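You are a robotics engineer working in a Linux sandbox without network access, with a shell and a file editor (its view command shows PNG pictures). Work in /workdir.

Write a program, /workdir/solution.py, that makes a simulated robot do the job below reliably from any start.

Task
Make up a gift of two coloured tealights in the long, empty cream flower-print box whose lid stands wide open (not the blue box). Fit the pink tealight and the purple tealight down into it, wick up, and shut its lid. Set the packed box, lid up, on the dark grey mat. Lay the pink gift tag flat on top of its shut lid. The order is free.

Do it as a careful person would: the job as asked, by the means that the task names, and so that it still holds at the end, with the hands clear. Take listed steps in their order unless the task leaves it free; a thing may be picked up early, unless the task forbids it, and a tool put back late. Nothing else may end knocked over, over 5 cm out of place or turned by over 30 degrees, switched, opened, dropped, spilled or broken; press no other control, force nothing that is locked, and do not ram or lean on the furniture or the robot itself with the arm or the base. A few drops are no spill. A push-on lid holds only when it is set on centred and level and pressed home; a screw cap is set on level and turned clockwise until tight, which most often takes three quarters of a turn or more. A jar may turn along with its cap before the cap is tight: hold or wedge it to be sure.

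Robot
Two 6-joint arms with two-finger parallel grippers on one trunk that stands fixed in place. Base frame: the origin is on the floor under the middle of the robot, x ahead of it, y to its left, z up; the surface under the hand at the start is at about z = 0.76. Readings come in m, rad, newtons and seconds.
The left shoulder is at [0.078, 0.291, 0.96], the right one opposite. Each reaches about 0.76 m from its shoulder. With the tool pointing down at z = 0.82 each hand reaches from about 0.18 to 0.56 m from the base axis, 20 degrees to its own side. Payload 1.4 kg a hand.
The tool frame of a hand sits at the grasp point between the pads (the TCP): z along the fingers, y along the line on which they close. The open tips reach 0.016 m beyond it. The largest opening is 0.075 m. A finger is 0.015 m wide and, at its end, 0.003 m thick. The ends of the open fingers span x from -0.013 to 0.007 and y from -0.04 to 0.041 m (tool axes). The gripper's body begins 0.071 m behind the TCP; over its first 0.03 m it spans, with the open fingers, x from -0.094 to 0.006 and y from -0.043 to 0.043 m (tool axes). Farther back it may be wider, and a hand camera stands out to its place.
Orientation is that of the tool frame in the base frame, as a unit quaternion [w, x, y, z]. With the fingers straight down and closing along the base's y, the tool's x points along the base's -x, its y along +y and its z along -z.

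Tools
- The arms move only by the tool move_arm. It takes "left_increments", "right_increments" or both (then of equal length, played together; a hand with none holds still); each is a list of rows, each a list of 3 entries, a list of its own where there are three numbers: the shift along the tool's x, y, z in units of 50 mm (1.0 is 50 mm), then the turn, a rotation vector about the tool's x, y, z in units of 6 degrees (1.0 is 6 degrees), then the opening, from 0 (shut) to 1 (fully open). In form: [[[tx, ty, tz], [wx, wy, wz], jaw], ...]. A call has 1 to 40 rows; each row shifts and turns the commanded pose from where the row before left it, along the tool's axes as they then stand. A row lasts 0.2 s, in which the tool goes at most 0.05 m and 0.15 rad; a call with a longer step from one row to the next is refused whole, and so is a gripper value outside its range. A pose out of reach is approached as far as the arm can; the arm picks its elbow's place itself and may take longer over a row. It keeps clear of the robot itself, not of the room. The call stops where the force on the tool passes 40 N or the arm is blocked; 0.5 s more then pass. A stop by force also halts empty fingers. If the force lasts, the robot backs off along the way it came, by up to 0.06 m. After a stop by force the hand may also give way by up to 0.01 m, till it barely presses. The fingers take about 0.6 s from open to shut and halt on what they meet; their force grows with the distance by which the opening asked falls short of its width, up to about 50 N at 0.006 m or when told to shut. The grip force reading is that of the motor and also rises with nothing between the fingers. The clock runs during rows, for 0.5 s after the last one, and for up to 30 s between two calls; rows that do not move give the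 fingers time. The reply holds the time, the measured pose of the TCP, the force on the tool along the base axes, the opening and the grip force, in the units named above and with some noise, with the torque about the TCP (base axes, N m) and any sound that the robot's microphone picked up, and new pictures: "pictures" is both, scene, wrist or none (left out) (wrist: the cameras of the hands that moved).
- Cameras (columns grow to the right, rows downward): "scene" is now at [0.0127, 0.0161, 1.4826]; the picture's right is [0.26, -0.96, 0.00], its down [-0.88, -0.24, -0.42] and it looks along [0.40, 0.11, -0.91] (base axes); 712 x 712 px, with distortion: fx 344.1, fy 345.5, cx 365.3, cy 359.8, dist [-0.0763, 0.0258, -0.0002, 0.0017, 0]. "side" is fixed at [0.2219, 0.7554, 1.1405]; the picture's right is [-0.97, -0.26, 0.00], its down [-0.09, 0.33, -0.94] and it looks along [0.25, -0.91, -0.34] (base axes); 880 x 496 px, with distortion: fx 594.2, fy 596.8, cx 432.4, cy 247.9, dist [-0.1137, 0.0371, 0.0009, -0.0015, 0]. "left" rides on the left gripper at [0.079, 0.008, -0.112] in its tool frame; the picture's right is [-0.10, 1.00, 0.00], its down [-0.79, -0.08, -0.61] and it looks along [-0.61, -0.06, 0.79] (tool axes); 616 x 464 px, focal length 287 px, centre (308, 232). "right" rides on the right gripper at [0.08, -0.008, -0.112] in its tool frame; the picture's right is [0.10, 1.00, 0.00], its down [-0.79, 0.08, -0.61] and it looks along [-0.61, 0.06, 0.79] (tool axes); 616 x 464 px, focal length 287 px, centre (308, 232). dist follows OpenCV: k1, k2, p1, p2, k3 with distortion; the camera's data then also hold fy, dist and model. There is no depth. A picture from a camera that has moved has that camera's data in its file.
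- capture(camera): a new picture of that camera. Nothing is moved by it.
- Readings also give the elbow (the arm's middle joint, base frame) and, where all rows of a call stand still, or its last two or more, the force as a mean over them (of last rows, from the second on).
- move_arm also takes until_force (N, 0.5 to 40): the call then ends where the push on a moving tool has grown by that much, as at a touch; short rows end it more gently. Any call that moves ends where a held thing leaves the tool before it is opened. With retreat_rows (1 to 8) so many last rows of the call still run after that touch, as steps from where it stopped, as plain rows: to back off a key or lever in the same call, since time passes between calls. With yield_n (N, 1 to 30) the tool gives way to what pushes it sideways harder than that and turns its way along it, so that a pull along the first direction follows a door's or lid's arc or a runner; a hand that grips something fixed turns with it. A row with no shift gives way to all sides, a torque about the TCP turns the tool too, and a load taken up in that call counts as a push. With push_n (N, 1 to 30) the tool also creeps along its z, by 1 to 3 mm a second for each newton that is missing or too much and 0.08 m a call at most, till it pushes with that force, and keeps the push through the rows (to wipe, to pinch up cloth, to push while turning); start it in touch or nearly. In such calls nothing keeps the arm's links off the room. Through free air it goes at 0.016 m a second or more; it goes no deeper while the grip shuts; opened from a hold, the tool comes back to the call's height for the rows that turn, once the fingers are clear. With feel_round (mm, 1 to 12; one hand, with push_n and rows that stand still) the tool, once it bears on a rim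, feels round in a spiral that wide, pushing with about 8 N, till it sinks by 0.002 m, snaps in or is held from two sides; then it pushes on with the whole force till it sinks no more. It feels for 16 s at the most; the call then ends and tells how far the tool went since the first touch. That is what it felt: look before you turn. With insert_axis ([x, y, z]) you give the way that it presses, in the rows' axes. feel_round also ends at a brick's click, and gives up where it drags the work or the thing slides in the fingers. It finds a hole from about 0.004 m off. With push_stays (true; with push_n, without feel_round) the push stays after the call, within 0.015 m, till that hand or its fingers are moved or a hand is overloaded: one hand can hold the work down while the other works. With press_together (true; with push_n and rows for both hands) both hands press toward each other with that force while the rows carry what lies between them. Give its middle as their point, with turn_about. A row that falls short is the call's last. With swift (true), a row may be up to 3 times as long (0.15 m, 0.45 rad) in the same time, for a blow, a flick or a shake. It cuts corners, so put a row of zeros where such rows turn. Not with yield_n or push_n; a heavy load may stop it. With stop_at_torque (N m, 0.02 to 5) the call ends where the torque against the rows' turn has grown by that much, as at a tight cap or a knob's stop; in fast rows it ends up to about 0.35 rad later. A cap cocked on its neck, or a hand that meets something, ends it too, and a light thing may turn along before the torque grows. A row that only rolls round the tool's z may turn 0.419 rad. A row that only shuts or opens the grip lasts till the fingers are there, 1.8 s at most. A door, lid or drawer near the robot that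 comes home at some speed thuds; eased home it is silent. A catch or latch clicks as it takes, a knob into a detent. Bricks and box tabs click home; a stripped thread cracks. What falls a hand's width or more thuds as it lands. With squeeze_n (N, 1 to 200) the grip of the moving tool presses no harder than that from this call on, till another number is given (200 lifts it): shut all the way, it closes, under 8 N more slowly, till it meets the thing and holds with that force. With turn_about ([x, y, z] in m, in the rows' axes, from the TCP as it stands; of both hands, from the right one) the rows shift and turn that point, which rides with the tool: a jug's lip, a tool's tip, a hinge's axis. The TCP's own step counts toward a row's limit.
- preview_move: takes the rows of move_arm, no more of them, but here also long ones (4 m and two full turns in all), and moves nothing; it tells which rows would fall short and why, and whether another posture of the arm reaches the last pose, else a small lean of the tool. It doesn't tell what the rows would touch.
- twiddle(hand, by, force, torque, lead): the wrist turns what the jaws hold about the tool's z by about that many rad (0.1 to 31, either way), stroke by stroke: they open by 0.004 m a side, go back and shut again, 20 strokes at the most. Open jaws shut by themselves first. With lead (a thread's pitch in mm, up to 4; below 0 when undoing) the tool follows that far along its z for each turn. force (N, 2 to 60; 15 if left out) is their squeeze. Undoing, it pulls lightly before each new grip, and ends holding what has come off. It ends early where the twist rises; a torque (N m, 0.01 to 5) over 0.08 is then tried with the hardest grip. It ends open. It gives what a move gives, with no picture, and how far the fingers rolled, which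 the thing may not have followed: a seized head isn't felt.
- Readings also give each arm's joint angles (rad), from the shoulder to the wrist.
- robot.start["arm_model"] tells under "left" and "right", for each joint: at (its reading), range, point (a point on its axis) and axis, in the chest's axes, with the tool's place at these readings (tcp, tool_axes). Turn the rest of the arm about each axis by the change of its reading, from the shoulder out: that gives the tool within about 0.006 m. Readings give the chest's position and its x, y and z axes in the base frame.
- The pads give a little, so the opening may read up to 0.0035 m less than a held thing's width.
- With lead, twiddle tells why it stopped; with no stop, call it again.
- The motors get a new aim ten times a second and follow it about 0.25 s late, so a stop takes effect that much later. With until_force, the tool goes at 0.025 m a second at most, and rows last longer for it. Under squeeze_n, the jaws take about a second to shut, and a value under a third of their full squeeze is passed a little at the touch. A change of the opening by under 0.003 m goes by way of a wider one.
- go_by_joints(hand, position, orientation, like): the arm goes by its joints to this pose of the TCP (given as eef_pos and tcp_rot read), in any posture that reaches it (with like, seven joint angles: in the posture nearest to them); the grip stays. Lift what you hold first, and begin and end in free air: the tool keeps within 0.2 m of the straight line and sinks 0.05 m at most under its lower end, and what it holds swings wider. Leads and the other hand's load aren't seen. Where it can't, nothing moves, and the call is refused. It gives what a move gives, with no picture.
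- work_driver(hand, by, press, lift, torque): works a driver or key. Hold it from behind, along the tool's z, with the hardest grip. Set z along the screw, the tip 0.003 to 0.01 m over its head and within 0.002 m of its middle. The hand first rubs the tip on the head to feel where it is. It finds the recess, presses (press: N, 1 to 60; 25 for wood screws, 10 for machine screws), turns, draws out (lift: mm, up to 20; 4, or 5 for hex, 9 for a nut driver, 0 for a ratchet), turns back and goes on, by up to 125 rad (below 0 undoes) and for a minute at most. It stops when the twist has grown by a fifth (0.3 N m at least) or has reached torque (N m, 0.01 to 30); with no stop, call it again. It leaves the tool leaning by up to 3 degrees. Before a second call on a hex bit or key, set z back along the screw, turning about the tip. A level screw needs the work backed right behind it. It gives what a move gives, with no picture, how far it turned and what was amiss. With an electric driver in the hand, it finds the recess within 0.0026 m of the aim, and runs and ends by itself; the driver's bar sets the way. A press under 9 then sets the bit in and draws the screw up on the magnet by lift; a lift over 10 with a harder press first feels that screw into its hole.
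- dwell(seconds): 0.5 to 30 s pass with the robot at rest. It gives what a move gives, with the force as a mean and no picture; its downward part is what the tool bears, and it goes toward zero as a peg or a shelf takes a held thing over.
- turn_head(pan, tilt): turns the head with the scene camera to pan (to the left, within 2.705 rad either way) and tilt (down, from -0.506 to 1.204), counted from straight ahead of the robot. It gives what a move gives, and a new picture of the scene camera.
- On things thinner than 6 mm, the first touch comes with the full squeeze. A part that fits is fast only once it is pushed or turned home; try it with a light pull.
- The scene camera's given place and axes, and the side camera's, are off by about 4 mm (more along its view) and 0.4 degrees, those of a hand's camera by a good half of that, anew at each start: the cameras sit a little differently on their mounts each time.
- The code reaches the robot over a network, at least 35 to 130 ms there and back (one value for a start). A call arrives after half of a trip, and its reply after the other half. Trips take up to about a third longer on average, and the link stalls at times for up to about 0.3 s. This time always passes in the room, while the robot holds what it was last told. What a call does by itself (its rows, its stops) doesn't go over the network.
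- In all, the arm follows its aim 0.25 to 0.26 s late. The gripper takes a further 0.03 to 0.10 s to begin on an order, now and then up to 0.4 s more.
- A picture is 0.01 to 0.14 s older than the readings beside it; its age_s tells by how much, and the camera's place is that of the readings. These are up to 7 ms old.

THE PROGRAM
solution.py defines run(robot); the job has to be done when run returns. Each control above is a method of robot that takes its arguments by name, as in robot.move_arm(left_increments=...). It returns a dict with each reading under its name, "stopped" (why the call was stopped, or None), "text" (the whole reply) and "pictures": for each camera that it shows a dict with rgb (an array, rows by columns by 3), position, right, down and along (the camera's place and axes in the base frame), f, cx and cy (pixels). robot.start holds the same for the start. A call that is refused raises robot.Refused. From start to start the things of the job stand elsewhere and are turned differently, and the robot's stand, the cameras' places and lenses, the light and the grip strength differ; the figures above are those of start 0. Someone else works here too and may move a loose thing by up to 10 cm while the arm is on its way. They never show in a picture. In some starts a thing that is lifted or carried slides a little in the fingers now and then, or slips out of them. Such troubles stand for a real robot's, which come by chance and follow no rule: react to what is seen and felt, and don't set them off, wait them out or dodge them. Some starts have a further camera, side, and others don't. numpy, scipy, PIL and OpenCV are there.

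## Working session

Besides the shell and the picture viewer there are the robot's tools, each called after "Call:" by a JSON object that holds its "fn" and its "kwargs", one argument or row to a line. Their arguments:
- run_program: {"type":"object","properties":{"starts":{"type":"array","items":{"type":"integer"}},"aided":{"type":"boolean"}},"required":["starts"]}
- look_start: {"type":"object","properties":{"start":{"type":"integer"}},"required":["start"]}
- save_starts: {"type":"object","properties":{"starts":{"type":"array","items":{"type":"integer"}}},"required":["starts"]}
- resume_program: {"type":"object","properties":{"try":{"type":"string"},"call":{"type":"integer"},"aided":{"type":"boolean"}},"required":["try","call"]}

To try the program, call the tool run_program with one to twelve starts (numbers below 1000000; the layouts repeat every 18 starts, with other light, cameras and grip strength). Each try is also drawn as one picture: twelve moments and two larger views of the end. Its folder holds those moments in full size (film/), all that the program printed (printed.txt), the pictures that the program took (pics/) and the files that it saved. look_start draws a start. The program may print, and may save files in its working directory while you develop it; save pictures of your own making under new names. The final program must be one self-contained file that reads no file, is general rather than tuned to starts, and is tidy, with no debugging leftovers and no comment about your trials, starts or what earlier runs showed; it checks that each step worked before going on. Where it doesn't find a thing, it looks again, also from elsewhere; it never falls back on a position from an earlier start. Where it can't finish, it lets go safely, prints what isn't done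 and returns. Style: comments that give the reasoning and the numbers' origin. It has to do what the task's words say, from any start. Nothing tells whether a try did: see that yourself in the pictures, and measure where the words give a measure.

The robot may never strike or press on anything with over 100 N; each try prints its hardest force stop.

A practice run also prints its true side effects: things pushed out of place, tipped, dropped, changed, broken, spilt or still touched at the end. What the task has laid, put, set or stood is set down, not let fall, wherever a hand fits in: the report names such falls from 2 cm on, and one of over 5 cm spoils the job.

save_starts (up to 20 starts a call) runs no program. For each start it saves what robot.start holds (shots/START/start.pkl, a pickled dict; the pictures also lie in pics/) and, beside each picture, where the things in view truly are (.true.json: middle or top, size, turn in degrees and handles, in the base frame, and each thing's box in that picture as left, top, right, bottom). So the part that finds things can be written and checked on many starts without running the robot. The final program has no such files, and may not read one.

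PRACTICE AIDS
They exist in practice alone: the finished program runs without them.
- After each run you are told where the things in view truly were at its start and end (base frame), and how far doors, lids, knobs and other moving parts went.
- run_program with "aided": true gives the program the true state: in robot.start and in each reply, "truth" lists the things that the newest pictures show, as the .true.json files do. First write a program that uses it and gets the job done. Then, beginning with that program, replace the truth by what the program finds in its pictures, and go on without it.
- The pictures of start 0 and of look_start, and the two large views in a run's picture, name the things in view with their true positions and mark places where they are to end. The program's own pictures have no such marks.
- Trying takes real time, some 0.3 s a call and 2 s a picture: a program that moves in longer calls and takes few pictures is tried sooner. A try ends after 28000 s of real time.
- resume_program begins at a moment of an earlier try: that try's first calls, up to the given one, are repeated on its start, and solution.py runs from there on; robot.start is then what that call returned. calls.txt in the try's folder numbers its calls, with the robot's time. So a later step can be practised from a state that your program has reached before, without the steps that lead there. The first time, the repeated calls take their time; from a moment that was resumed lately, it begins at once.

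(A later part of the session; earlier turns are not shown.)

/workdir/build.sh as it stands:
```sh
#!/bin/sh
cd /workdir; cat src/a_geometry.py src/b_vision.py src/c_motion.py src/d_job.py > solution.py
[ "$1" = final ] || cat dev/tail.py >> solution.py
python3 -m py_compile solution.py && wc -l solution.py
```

```bash
cd /workdir && cat src/c_motion.py
```

```text
# ---------------------------------------------------------------------------------------------
# Moving one arm
# ---------------------------------------------------------------------------------------------

class Setback(Exception):
    """A step did not go as planned. The hands are freed and the desk is looked at afresh."""


class Slip(Setback):
    """The held thing has left the fingers. That comes by chance, and is no fault of belief or grip."""


class Arm:
    """Drives an arm along joint readings, ahead of its friction."""

    # By how much each joint trails its command, measured by moving it to and fro.
    FRICTION = np.array([0.003, 0.012, 0.009, 0.006, 0.005, 0.005])

    def __init__(self, robot, side):
        self.robot, self.side = robot, side
        self.read(robot.start)
        self.command = self.q
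        self.jaw = 1.0
        self.heard = ""
        self.lost = False

    def read(self, reply):
        self.q = backward(self.side, read_pose(reply, self.side))[0]
        self.opening = reply[self.side + "_grip_width"]

    def send(self, rows, aim=None, **options):
        """Friction and sag leave the tool up to 0.01 m from its aim; farther off, it is held up."""
        reply = self.robot.move_arm(**{self.side + "_increments": rows}, **options)
        self.read(reply)
        self.heard += str(reply.get("heard", ""))
        miss = np.eye(4) if aim is None else inverse(aim) @ forward(self.side, self.q)
        if reply["stopped"] or np.linalg.norm(miss[:3, 3]) > 0.022 or np.linalg.norm(turn_of(miss)) > 6 * DEG:
            self.command = self.q
            self.lost = "left the tool" in str(reply["stopped"])
            if not reply["stopped"]:
                # Going to where it stands resets the command, as a stop does. It is refused
                # only at the arm's limits, where the robot has done that itself.
                with contextlib.suppress(self.robot.Refused):
                    self.robot.go_by_joints(hand=self.side, position=reply[self.side + "_eef_pos"],
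                                            orientation=reply[self.side + "_tcp_rot"],
                                            like=reply[self.side + "_joint angles"])
            words = f"the {self.side} arm stopped: {reply['stopped'] or 'it fell short'}"
            raise Slip(words) if self.lost else Setback(words)
        return reply

    def grip(self, opening, **options):
        """Five still rows give the jaws the second that they take under a squeeze."""
        self.jaw = float(min(opening / FULL_OPENING, 1))
        self.send([[[0, 0, 0], [0, 0, 0], self.jaw]] * 5, **options)

    def follow(self, path, pressing=False):
        """Each joint's command leads it by three quarters of its friction, which never overshoots."""
        limit = 1.2 * self.FRICTION
        lead, stuck = np.clip(self.command - self.q, -limit, limit), self.q
        rows, last = [], forward(self.side, self.command)
        for q in path:
            way = np.sign(q - stuck) * (np.abs(q - stuck) > 0.0025)
            lead = np.where(way, way * np.maximum(0.75 * self.FRICTION, way * lead), lead)
            stuck = np.where(way, q, stuck)
            for tool in between(last, forward(self.side, q + lead), 0.048):
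                step, last = inverse(last) @ tool, tool
                rows.append([(step[:3, 3] / 0.05).tolist(), (turn_of(step) / (6 * DEG)).tolist(), self.jaw])
                if len(rows) == 40:
                    self.send(rows, last)
                    rows = []
        if rows:
            self.send(rows, last)
        self.command = path[-1] + lead
        if not pressing:    # in free air, half of what is missing is taken for sag and not for friction
            self.command = self.q + np.clip((self.command - self.q + lead) / 2, -limit, limit)


# ---------------------------------------------------------------------------------------------
# Choosing a hand, a grip and a place
# ---------------------------------------------------------------------------------------------

# tool: the tool's pose in the thing's frame. The jaws come at opening, hold width and let go
# to release. press is how far the tips are driven on into the desk.
Grip = namedtuple("Grip", "tool opening width release squeeze press cost")
# place: the thing's pose in its parent's frame (None: the base). approach: the shift from there
# to where the hand first stops and looks.
Goal = namedtuple("Goal", "parent place approach cost")

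LOOK_HEIGHT = 0.06      # over a grasp, the whole thing shows between and before the fingers
NEAR_HEIGHT = 0.022     # over a grasp or a goal, nothing touches yet
LANDING = 0.034         # tealights at this distance from the box's middle leave room for the fingers
INSERT_TILT = 28 * DEG
DRAW_OPENING = 0.02     # two fingertips so far apart keep a drawn tag from turning


def grips_for(name, lid):
    """A lean gives reach; the costs prefer the leans at which the hand is farthest from trouble."""
    if name in LIGHTS:      # at half its height, so that the tips stay off the box's floor
        return [Grip(hand_pose((0.004 * math.tan(lean * DEG), 0, 0.007), 0, lean * DEG),
                     0.054, 2 * LIGHT_RADIUS, 0.0465, 12, 0, ((lean - 15) / 30) ** 2)
                for lean in range(0, 41, 5)]
    if name == "tag":       # 1 mm thick: the tips must sweep the desk, nearly flat on it
        return [Grip(hand_pose((x, 0, 0.0054 * math.sin(lean * DEG)), 0, lean * DEG), 0.066, TAG[1], 0.062,
                     10, 0.004, (lean / 10) ** 2 + (x / 0.025) ** 2)
                for x in (-0.018, 0, 0.018) for lean in (0, 5, 10)]
    if not lid:             # low down, unless the tag lies under a finger
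        return [Grip(hand_pose((x, 0, z), yaw, lean * DEG), 0.062, BOX[1], 0.056, 10, 0,
                     (x / 0.06) ** 2 + 200 * (z - 0.007))
                for x in (-0.06, 0, 0.06) for z in (0.007, 0.012) for yaw in (0, math.pi) for lean in (0, 15, 30)]
    # The open box is pinched by an end wall, farther from the lid the more the hand leans.
    return [Grip(hand_pose((end * (BOX[0] - WALL) / 2, lean * 0.00016, 0.007), 90 * DEG, lean * DEG),
                 0.021, WALL, 0.018, 20, 0, ((lean - 15) / 25) ** 2)
            for end in (1, -1) for lean in range(5, 36, 5)]


def turns_for(name):
    """The turns about its own upright that leave a thing the same."""
    step = 15 if name in LIGHTS else 180 if name == "tag" else 360
    return [pose(turn=Z * angle * DEG) for angle in range(0, 360, step)]


def light_goals(landings, rises):
    """A tealight has 1 mm of play a side, less than the arm's error.

    Tilted along the box, its round low edge enters first and centres it between the walls.
    It is let go 3 mm over the floor, or a little higher where the lower finger needs that, and
    settles some 18 mm beyond that edge. Turned by +90 degrees, the hand has its camera behind
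    the lid, which then hides the opening.
    """
    return [Goal("box", pose((x - high * 0.018, 0.001, 0.004 + rise), -Y * high * INSERT_TILT)
                 @ pose(X * high * LIGHT_RADIUS, Z * turn * DEG), Z * 0.033,
                 200 * rise + 2 * (turn > 0))
            for x in landings for high in (1, -1) for turn in (90, -90) for rise in rises]


def tag_goals():
    """Best along the lid, with the fingers passing down on both sides of the box; else across it."""
    return [Goal("box", pose((x, 0, HINGE[2]), Z * turn * DEG), Z * 0.02, (x / 0.02) ** 2 + (turn % 180 > 0))
            for x in (-0.015, 0, 0.015) for turn in (0, 90, 180, 270)]


def place_of(world, goal):
    """A goal's place in the base frame, and the shift to its approach."""
    parent = np.eye(4) if goal.parent is None else world.thing(goal.parent)
    return parent @ goal.place, parent[:3, :3] @ goal.approach


def strain(world, side, *tools):
    """How near these poses come to the arm's limits; infinite where one is too near for corrections."""
    worst = 0
    for tool in tools:
        q, spare = world.readings(side, tool)
        room = min((q - JOINT_LOW).min(), (JOINT_HIGH - q).min())
        gap = body_gap(side, q) if spare > 0.006 and room > 0.06 else 0
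        if gap < 0.012:
            return math.inf
        worst = max(worst, 0.008 / spare + 0.06 / room + 0.008 / gap)
    return worst


def best_way(world, side, name, ways, opening):
    """Of the ways (tool, shift to its approach, cost, label) the least cost and its label.

    The fingers had better keep well off whatever else is there. A plan must leave them 1.5 mm,
    of which the real hold may use up 1 mm.
    """
    least_gap = 0.0005 if world.holder[name] else 0.0015
    ranked = [(cost + strain(world, side, tool, shifted(tool, approach)), k)
              for k, (tool, approach, cost, _) in enumerate(ways)]
    best = math.inf, None
    for cost, k in sorted(ranked):
        if cost >= best[0]:
            break
        gap = world.gap(apply(ways[k][0], hand_points(opening)), skip=name)
        if gap > least_gap and cost + 0.003 / gap < best[0]:
            best = cost + 0.003 / gap, ways[k][3]
    return best


def best_take(world, side, name, grip):
    """The cost, and the tool's pose in the thing's frame. Tips that sweep may touch what it lies on."""
    place = world.thing(name)
    place = shifted(place, Z * grip.press * (1 + 2 * tilt_of(place)))
    return best_way(world, side, name, [(place @ turn @ grip.tool, Z * LOOK_HEIGHT, grip.cost, turn @ grip.tool)
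                                        for turn in turns_for(name)], grip.opening)


def best_put(world, side, name, grip, goals):
    """The cost, and the goal. Tips that sweep the desk may also touch what the thing is put on."""
    places = [place_of(world, goal) for goal in goals]
    return best_way(world, side, name, [(shifted(place @ grip.tool, Z * grip.press), approach, goal.cost, goal)
                                        for goal, (place, approach) in zip(goals, places)], grip.release)


def takes_for(world, name):
    """Every (cost, side, grip, tool in the thing's frame) by which a thing can be taken."""
    options = [(side, grip, best_take(world, side, name, grip))
               for side in SIDES for grip in grips_for(name, world.lid)]
    return [(cost, side, grip, tool) for side, grip, (cost, tool) in options if cost < math.inf]


def best_carry(world, name, takes, goals):
    """The least cost of taking a thing and putting it at one of the goals, and that take."""
    best = math.inf, None
    for take in sorted(takes, key=lambda take: take[0]):
        if take[0] < best[0]:
            cost = take[0] + best_put(world, take[1], name, take[2], goals)[0]
            if cost < best[0]:
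                best = cost, take
    return best


# Where one fingertip of the wide open hand goes to shut the lid: forward and up from the hinge. It
# comes down behind the lid's stop, follows the lid round at 26 mm and presses 4 mm into its top.
LID_PATH = np.array([(0, -40, 60), (0, -40, 14), (0, -29, 14), (0, -14, 23), (0, 0, 26), (0, 13, 23),
                     (0, 22, 15), (0, 26, 8), (0, 27, 3), (0, 27, -3)]) * 0.001


def best_lid_hand(world):
    """The cost, the side, and the tool's pose in the box's frame with that fingertip at the hinge."""
    box, best = world.thing("box"), (math.inf, None, None)
    for side, x, yaw, lean in itertools.product(SIDES, (0, -0.03, 0.03), (0, math.pi), (5, 15, 25)):
        tool = hand_pose(HINGE + (x, FULL_OPENING / 2, 0.0054 * math.sin(lean * DEG)), yaw, lean * DEG)
        cost = (strain(world, side, *(box @ shifted(tool, LID_PATH[k]) for k in (0, 1, -1)))
                + (x / 0.05) ** 2 + (lean / 40) ** 2)
        if cost < best[0]:
            best = cost, side, tool
    return best


def best_draw(world):
    """The side, the tool on the tag's middle, and the least shift along the desk after which a grip fits."""
    tag, points = world.thing("tag"), thing_points("tag", 0)
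    tools = [hand_pose(tag[:3, 3] + Z * 0.0054 * math.sin(lean * DEG), yaw * DEG, -lean * DEG)
             for yaw in range(-90, 91, 30) for lean in (0, 10, 20)]
    for length, heading in itertools.product((0.03, 0.05, 0.07), (0, 30, -30, 60, -60, 90, -90, 135, -135)):
        shift, future = apply(pose(turn=Z * heading * DEG), X * length), world.fork()
        future.put("tag", shifted(tag, shift), [0] * 7)
        if world.gap(apply(future.thing("tag"), points), skip="tag") > 0.012 and takes_for(future, "tag"):
            ways = [(tool, shift + Z * LOOK_HEIGHT, 0, tool) for tool in tools]
            _, tool, side = min(((*best_way(world, side, "tag", ways, DRAW_OPENING), side) for side in SIDES),
                                key=lambda option: option[0])
            if tool is not None:
                return side, tool, shift
    raise Setback("no hand reaches the tag")


def desk_goals(name, places):
    return [Goal(None, place @ turn, Z * 0.03, 0) for place in places for turn in turns_for(name)]


def mat_goals(mat):
    """Every heading on the mat's middle, or up to 18 mm farther from the chest if that is near."""
    offsets = (0, 0.009, 0.018) if mat[0, 3] < CHEST_PLATE[0] + 0.11 else (0,)
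    return [Goal("mat", inverse(mat) @ pose(mat[:3, 3] + (offset, 0, MAT[2]), Z * heading),
                 (offset, 0, 0.03) @ mat[:3, :3], 50 * offset)
            for offset in offsets for heading in np.arange(0, 360, 15) * DEG]


def box_goals(world, goals, loose):
    """Those of the box's goals where the work that remains can be done, with its cost added.

    A loose thing that no one hand can both take and put needs a stop on the way, which counts
    as much as a very awkward pose. The box must not bar the last way to take a thing.
    """
    free_takes = {name: takes_for(world, name) for name in loose}
    points, result = thing_points("box", world.lid and LID_STOP), []
    for goal in goals:
        future, place = world.fork(), place_of(world, goal)[0]
        future.forget("mat")
        if min(future.gap(apply(place, points), skip="box"), plate_gap(apply(place, points))) < 0.008:
            continue
        future = world.fork()
        future.put("box", place, [0] * 7)
        cost = goal.cost + (best_lid_hand(future)[0] if world.lid else 0)
        for name in loose:
            if cost < math.inf:
                future.put("box", place, [0] * 7, lid=0 if name == "tag" else world.lid)
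                places = tag_goals() if name == "tag" else light_goals((LANDING, -LANDING), [0])
                crowded = distance(world.thing(name), place) < 0.17     # the box may be in the way
                takes = takes_for(future, name) if crowded else free_takes[name]
                direct = best_carry(future, name, takes, places)[0]
                if direct < math.inf or (free_takes[name] and not takes):
                    cost += direct
                else:
                    anyhow = [(4, side, grip, None) for side in SIDES for grip in grips_for(name, 0)[::2]]
                    cost += best_carry(future, name, anyhow, places)[0]
        if cost < math.inf:
            result.append(goal._replace(cost=cost))
    return result


def viewpoints(world, side, point, height):
    """(joint readings, tool) from which the hand's camera has a point before the fingers."""
    found = []
    for yaw, lean, away in itertools.product(range(-150, 181, 30), (-10, 5, 20, 35), (0.09, 0.13, 0.2)):
        # That ray lies 25 degrees over the camera's axis, clear of the fingers.
        tool = hand_pose(point, yaw * DEG, lean * DEG) @ pose((0.22 * away - 0.052, 0, TIP - away))
        x, _, z = apply(tool, hand_points(FULL_OPENING)).min(axis=0)
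        if x > CHEST_PLATE[0] and z > TABLE + height and strain(world, side, tool) < 1:
            found.append((world.readings(side, tool)[0], tool))
    return found
```

```bash
cd /workdir && ./build.sh
```

```text
1808 solution.py
```

Call:
{"fn": "run_program", "kwargs": {
  "starts": [1025,1030],
  "aided": true
}}

```text
start 1025: the program ran to its end; ended at 786 s after 331 calls; force stops 0; side effects: none; picture: runs/064_start1025/film.png
truly, at the start (base frame, m): tealight middle [0.497, -0.159, 0.772], turned -180.0 degrees; flowered gift box top [0.535, -0.045, 0.766], turned 99.0 degrees; tealight middle [0.582, 0.187, 0.767], turned -4.0 degrees; flowered gift box lid middle [0.505, -0.05, 0.805], turned to 120.2 degrees (shut 0.0, open 135.0); flowered gift box middle [0.535, -0.045, 0.774], turned 99.0 degrees; piercing mat top [0.327, -0.085, 0.769], turned -18.0 degrees; chipboard tag middle [0.356, -0.209, 0.761], turned 38.0 degrees; piercing mat middle [0.327, -0.085, 0.764], turned -14.0 degrees; chipboard tag middle [0.515, 0.3, 0.761], turned -82.0 degrees; ribbon middle [0.6, 0.037, 0.771], its own corners [[0.57, 0.052, 0.776], [0.57, 0.052, 0.767], [0.581, 0.007, 0.767], [0.58, 0.007, 0.776]], 13% lying open; peach ribbon spool middle [0.602, 0.037, 0.771], turned -90.0 degrees; chipboard tag middle [0.59, 0.31, 0.761], turned -96.0 degrees; peach paper sheet middle [0.545, -0.5, 0.76], its own corners [[0.467, -0.398, 0.761], [0.475, -0.608, 0.76], [0.622, -0.602, 0.76], [0.615, -0.393, 0.76]], 100% lying open; powdered tag middle [0.505, -0.725, 0.761], turned -85.0 degrees; paper piercer middle [0.632, -0.066, 0.77], turned -64.0 degrees; grid pad middle [0.62, -0.098, 0.762], turned -90.0 degrees
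truly, at the end (base frame, m): tealight middle [0.355, -0.073, 0.777], turned 89.0 degrees; flowered gift box top [0.326, -0.088, 0.77], turned -151.0 degrees; tealight middle [0.297, -0.104, 0.777], turned -48.0 degrees; flowered gift box lid middle [0.325, -0.086, 0.788], turned to -0.0 degrees (shut 0.0, open 135.0); flowered gift box middle [0.326, -0.088, 0.778], turned -151.0 degrees; piercing mat top [0.328, -0.087, 0.769], turned -19.0 degrees; chipboard tag middle [0.328, -0.088, 0.79], turned 28.0 degrees; score board middle [0.55, 0.504, 0.767], turned -90.0 degrees; powdered tag middle [0.505, -0.725, 0.761], turned -85.0 degrees; peach paper sheet middle [0.545, -0.5, 0.76], its own corners [[0.467, -0.398, 0.761], [0.475, -0.608, 0.76], [0.622, -0.602, 0.76], [0.615, -0.393, 0.76]], 100% lying open
truly, parts that move: flowered gift box lid turns from 0 (shut) to 135 (open) degrees: 120.2 at the start, -0 to 133 on the way, -0 at the end; press crank turns from 0 (shut) to 360 (open) degrees: -0 at the start, -0 to -0 on the way, -0 at the end
Looking afresh: the right arm stopped: stopped in row 11 (right hand): the held thing left the tool; the commanded pose is now the measured one
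Looking afresh: the right arm stopped: stopped in row 25 (right hand): the held thing left the tool; the commanded pose is now the measured one
Looking afresh: the right arm stopped: stopped in row 25 (right hand): the held thing left the tool; the commanded pose is now the measured one
Looking afresh: the tag is not between the fingers
The gift is made up.

start 1030: the program ran to its end; ended at 324 s after 122 calls; force stops 0; side effects: none; picture: runs/064_start1030/film.png
truly, at the start (base frame, m): tealight middle [0.469, -0.071, 0.772], turned -54.0 degrees; flowered gift box top [0.485, 0.055, 0.766], turned 99.0 degrees; tealight middle [0.549, 0.249, 0.767], turned -168.0 degrees; flowered gift box lid middle [0.455, 0.05, 0.805], turned to 120.2 degrees (shut 0.0, open 135.0); flowered gift box middle [0.485, 0.055, 0.774], turned 99.0 degrees; piercing mat top [0.31, 0.044, 0.769], turned 76.0 degrees; chipboard tag middle [0.246, -0.11, 0.761], turned 150.0 degrees; piercing mat middle [0.31, 0.044, 0.764], turned 80.0 degrees; bone folder middle [0.529, -0.107, 0.768], turned -148.0 degrees; chipboard tag middle [0.465, 0.4, 0.761], turned -82.0 degrees; ribbon middle [0.55, 0.137, 0.771], its own corners [[0.52, 0.152, 0.776], [0.52, 0.152, 0.767], [0.531, 0.107, 0.767], [0.53, 0.107, 0.776]], 13% lying open; peach ribbon spool middle [0.552, 0.137, 0.771], turned -90.0 degrees; ball stylus middle [0.559, -0.132, 0.77], turned -164.0 degrees; chipboard tag middle [0.54, 0.41, 0.761], turned -96.0 degrees; grid pad middle [0.57, 0.002, 0.762], turned -90.0 degrees; bead pot lid middle [0.66, 0.257, 0.784], turned -90.0 degrees
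truly, at the end (base frame, m): tealight middle [0.287, 0.07, 0.777], turned -55.0 degrees; flowered gift box top [0.309, 0.046, 0.77], turned -46.0 degrees; tealight middle [0.334, 0.022, 0.777], turned -117.0 degrees; flowered gift box lid middle [0.307, 0.044, 0.788], turned to -0.0 degrees (shut 0.0, open 135.0); flowered gift box middle [0.309, 0.046, 0.778], turned -46.0 degrees; piercing mat top [0.31, 0.044, 0.769], turned 76.0 degrees; chipboard tag middle [0.31, 0.047, 0.79], turned 135.0 degrees; powdered tag middle [0.455, -0.625, 0.761], turned -85.0 degrees; score board middle [0.5, 0.604, 0.767], turned -90.0 degrees; chipboard tag middle [0.465, 0.4, 0.761], turned -82.0 degrees; peach paper sheet middle [0.495, -0.4, 0.76], its own corners [[0.417, -0.298, 0.761], [0.425, -0.508, 0.76], [0.573, -0.502, 0.76], [0.565, -0.293, 0.76]], 100% lying open
truly, parts that move: flowered gift box lid turns from 0 (shut) to 135 (open) degrees: 120.2 at the start, -0 to 133.6 on the way, -0 at the end
The gift is made up.
```

```bash
cd /workdir && P=runs/063_start1025/pics && python3 - <<'E'
import cv2,numpy as np
P='runs/063_start1025/pics/'
L=[('101_left',(230,120,400,290)),('105_left',(220,80,440,280)),('107_left',(220,80,440,280)),('114_left',(140,30,360,230)),('118_right',(140,0,360,200)),('129_left',(200,80,420,280)),('135_left',(200,100,420,300)),('139_left',(220,80,440,280)),('149_right',(140,20,360,220)),('161_left',(200,80,420,280)),('172_right',(140,20,360,220)),('176_right',(240,20,460,220))]
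ims=[]
for n,(a,b,c,d) in L:
    i=cv2.imread(P+n+'.png')[b:d,a:c]; i=cv2.resize(i,(440,400),interpolation=cv2.INTER_CUBIC)
    cv2.putText(i,n,(3,14),0,0.5,(0,255,255),1); ims.append(i)
cv2.imwrite('v/m.png',np.vstack([np.hstack(ims[k:k+4]) for k in (0,4,8)]))
E
cat runs/063_start1025/pics/105_left.json; ls runs/063_start1025/film
```

```text
{"position": [0.2398, -0.0045, 0.8836], "right": [0.7875, 0.482, -0.3844], "down": [0.4389, -0.0004, 0.8986], "along": [0.4329, -0.8762, -0.2118], "f": 287.3, "cx": 308.0, "cy": 232.0, "age_s": 0.024}00_0s.png
01_90s.png
02_168s.png
03_301s.png
04_458s.png
05_549s.png
06_679s.png
07_783s.png
08_868s.png
09_1051s.png
10_1063s.png
11_1135s.png
```

View /workdir/v/m.png

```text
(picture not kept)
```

```bash
cd /workdir && cat src/a_geometry.py | head -150
```

```text
"""Make up the gift: box on the mat, two tealights in it, lid shut, tag on top.

The order is free, so the open box goes to the mat first. There the hands can stand nearly
upright for the fine work, and the packed box need not be carried. Only where the mat is too
near the chest is the box packed on the bare desk and then set on the mat.

The arms' readings are some degrees off. One Kalman filter therefore estimates the arms' errors
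together with the places of the things, from the things' edges in every picture. Each step looks
first, acts, and is judged by a new picture; what has slipped or was moved is sought again.

Lengths are in metres and angles in radians. A pose is a 4 x 4 matrix.
"""
import contextlib
import copy
import itertools
import math
from collections import namedtuple

import cv2
import numpy as np

DEG = math.pi / 180
X, Y, Z = np.eye(3)

# Heights and sizes of the things, measured on the desk.
TABLE = 0.760
PAD = 0.005                         # the grid pad's thickness
MAT = (0.125, 0.100, 0.009)
TAG = (0.090, 0.050, 0.001)
BOX = (0.162, 0.040, 0.019)
WALL = 0.001
LID_WIDTH, FLAP = 0.0395, 0.0085    # the tuck flap hangs square from the lid's free edge
HINGE = np.array([0, -0.0195, 0.020])   # box axes: x along it, y to its front, z up from its foot
LID_OPEN, LID_STOP = 122 * DEG, 135 * DEG
SHUT_BOX = (0.162, 0.040, 0.0205)
LIGHT_RADIUS, LIGHT_HEIGHT = 0.018, 0.015
WAX_RADIUS = 0.0175
LIGHTS = ("pink", "purple")
THINGS = ("mat", "box", "tag") + LIGHTS

# The arms, from robot.start["arm_model"], in the form that has a closed inverse.
SIDES = {"left": 1, "right": -1}
SHOULDER_OUT, UPPER_ARM, WRIST_LINK = 0.020, 0.264, 0.074
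FOREARM, FOREARM_BEND = math.hypot(0.060, 0.245), math.atan2(0.060, 0.245)
WRIST_TO_TCP = np.array([0.044, 0, 0.1663])
JOINT_LOW = np.array([-2.5, -1.536, 0.035, -1.536, -1.535, -2.059])
JOINT_HIGH = np.array([2.5, 2.059, 3.054, 1.536, 1.535, 2.059])
REACH = 0.72                        # from a shoulder's axis, with the hand leaning as far as it can
TIP = 0.016                         # the fingertips reach this far beyond the TCP
FULL_OPENING = 0.075
# Round one fingertip, in the tool's axes with y counted from the finger's inner face.
FINGER_CORNERS = ((0.0034, 0.0069, 0.002), (0.0054, 0.0027, TIP), (0.0054, 0, TIP), (-0.0054, 0, TIP),
                  (-0.0107, 0, 0.0105), (-0.0225, 0, -0.004))
CHEST_PLATE = (0.163, 0.42, 0.86)   # its front, half width and top, from the pictures; it hangs low over the desk
# The robot keeps its hand off a chest plate and off the shoulders' posts. These balls (x, y, z in
# the tool's frame, radius) for camera, body and fingers match preview_move to within 0.017 m.
CHEST_FRONT, CHEST_HEIGHT, CHEST_HALF_THICKNESS, POST_RADIUS = 0.138, 0.832, 0.011, 0.031
HAND_BALLS = np.array([(0.09, 0, -0.12, 0.036), (-0.046, 0.017, -0.078, 0.083), (-0.046, -0.017, -0.078, 0.083),
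                       (-0.007, 0.033, -0.012, 0.046), (-0.007, -0.033, -0.012, 0.046)])


# ---------------------------------------------------------------------------------------------
# Geometry and kinematics
# ---------------------------------------------------------------------------------------------

def pose(shift=(0, 0, 0), turn=(0, 0, 0)):
    """The pose with this position and this rotation vector."""
    result = np.eye(4)
    result[:3, :3] = cv2.Rodrigues(np.array(turn, float))[0]
    result[:3, 3] = shift
    return result


def inverse(frame):
    result = np.eye(4)
    result[:3, :3] = frame[:3, :3].T
    result[:3, 3] = -frame[:3, 3] @ frame[:3, :3]
    return result


def apply(frame, points):
    return np.asarray(points, float) @ frame[:3, :3].T + frame[:3, 3]


def shifted(frame, shift):
    """The same axes, moved by a shift in the base frame."""
    result = frame.copy()
    result[:3, 3] += shift
    return result


def turn_of(frame):
    return cv2.Rodrigues(np.ascontiguousarray(frame[:3, :3]))[0].ravel()


def yaw_of(frame):
    return math.atan2(frame[1, 0], frame[0, 0])


def tilt_of(frame):
    return math.acos(min(1.0, max(-1.0, frame[2, 2])))


def distance(a, b):
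    """Between two poses, seen from above."""
    return math.hypot(*(a[:2, 3] - b[:2, 3]))


def between(start, end, step):
    """Poses on the straight way to end, at most step apart and turning by at most 3 steps each."""
    shift, turn = end[:3, 3] - start[:3, 3], turn_of(inverse(start) @ end)
    count = math.ceil(max(np.linalg.norm(shift) / step, np.linalg.norm(turn) / (3 * step), 1))
    return [shifted(start @ pose(turn=turn * t), shift * t) for t in np.arange(1, count + 1) / count]


def hand_pose(tip, yaw, lean):
    """The tool with its fingertips' middle at tip.

    At yaw 0 the jaws close along y and the camera is on the side of -x. With a positive lean
    the fingers point away from the camera's side.
    """
    return pose(tip, Z * yaw) @ pose(turn=Y * (math.pi - lean)) @ pose(-Z * TIP)


def shoulder(side):
    return np.array([0.06, 0.3 * SIDES[side], 0.96])


def forward(side, q):
    """The tool's pose at the joint angles swing, shoulder, elbow, pitch, side tilt and roll."""
    slopes = np.array([q[1], q[1] + q[2] - FOREARM_BEND, q[1] + q[2] + q[3]])
    links = np.array([UPPER_ARM, FOREARM, WRIST_LINK])
    wrist = pose((SHOULDER_OUT + links @ np.sin(slopes), 0, links @ np.cos(slopes)), Y * slopes[2])
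    hand = pose(turn=X * q[4]) @ pose(turn=Z * q[5]) @ pose(WRIST_TO_TCP)
    return pose(shoulder(side), Z * q[0]) @ wrist @ hand


def backward(side, tool, reserve=0):
    """The joint angles for a tool pose, and how much farther the arm could stretch.

    Where less than the reserve would be left, the tool stays that much nearer, at the same height.
    """
    wrist = apply(tool, -WRIST_TO_TCP) - shoulder(side)
    swing = math.atan2(wrist[1], wrist[0])
    axes = pose(turn=-Z * swing) @ tool
    slope = math.atan2(axes[0, 2], axes[2, 2]) % (2 * math.pi)
    out = math.hypot(wrist[0], wrist[1]) - SHOULDER_OUT - WRIST_LINK * math.sin(slope)
    up = wrist[2] - WRIST_LINK * math.cos(slope)
    spare = UPPER_ARM + FOREARM - math.hypot(out, up)
    out = min(out, math.sqrt(max((UPPER_ARM + FOREARM - reserve) ** 2 - up ** 2, 0)))
```

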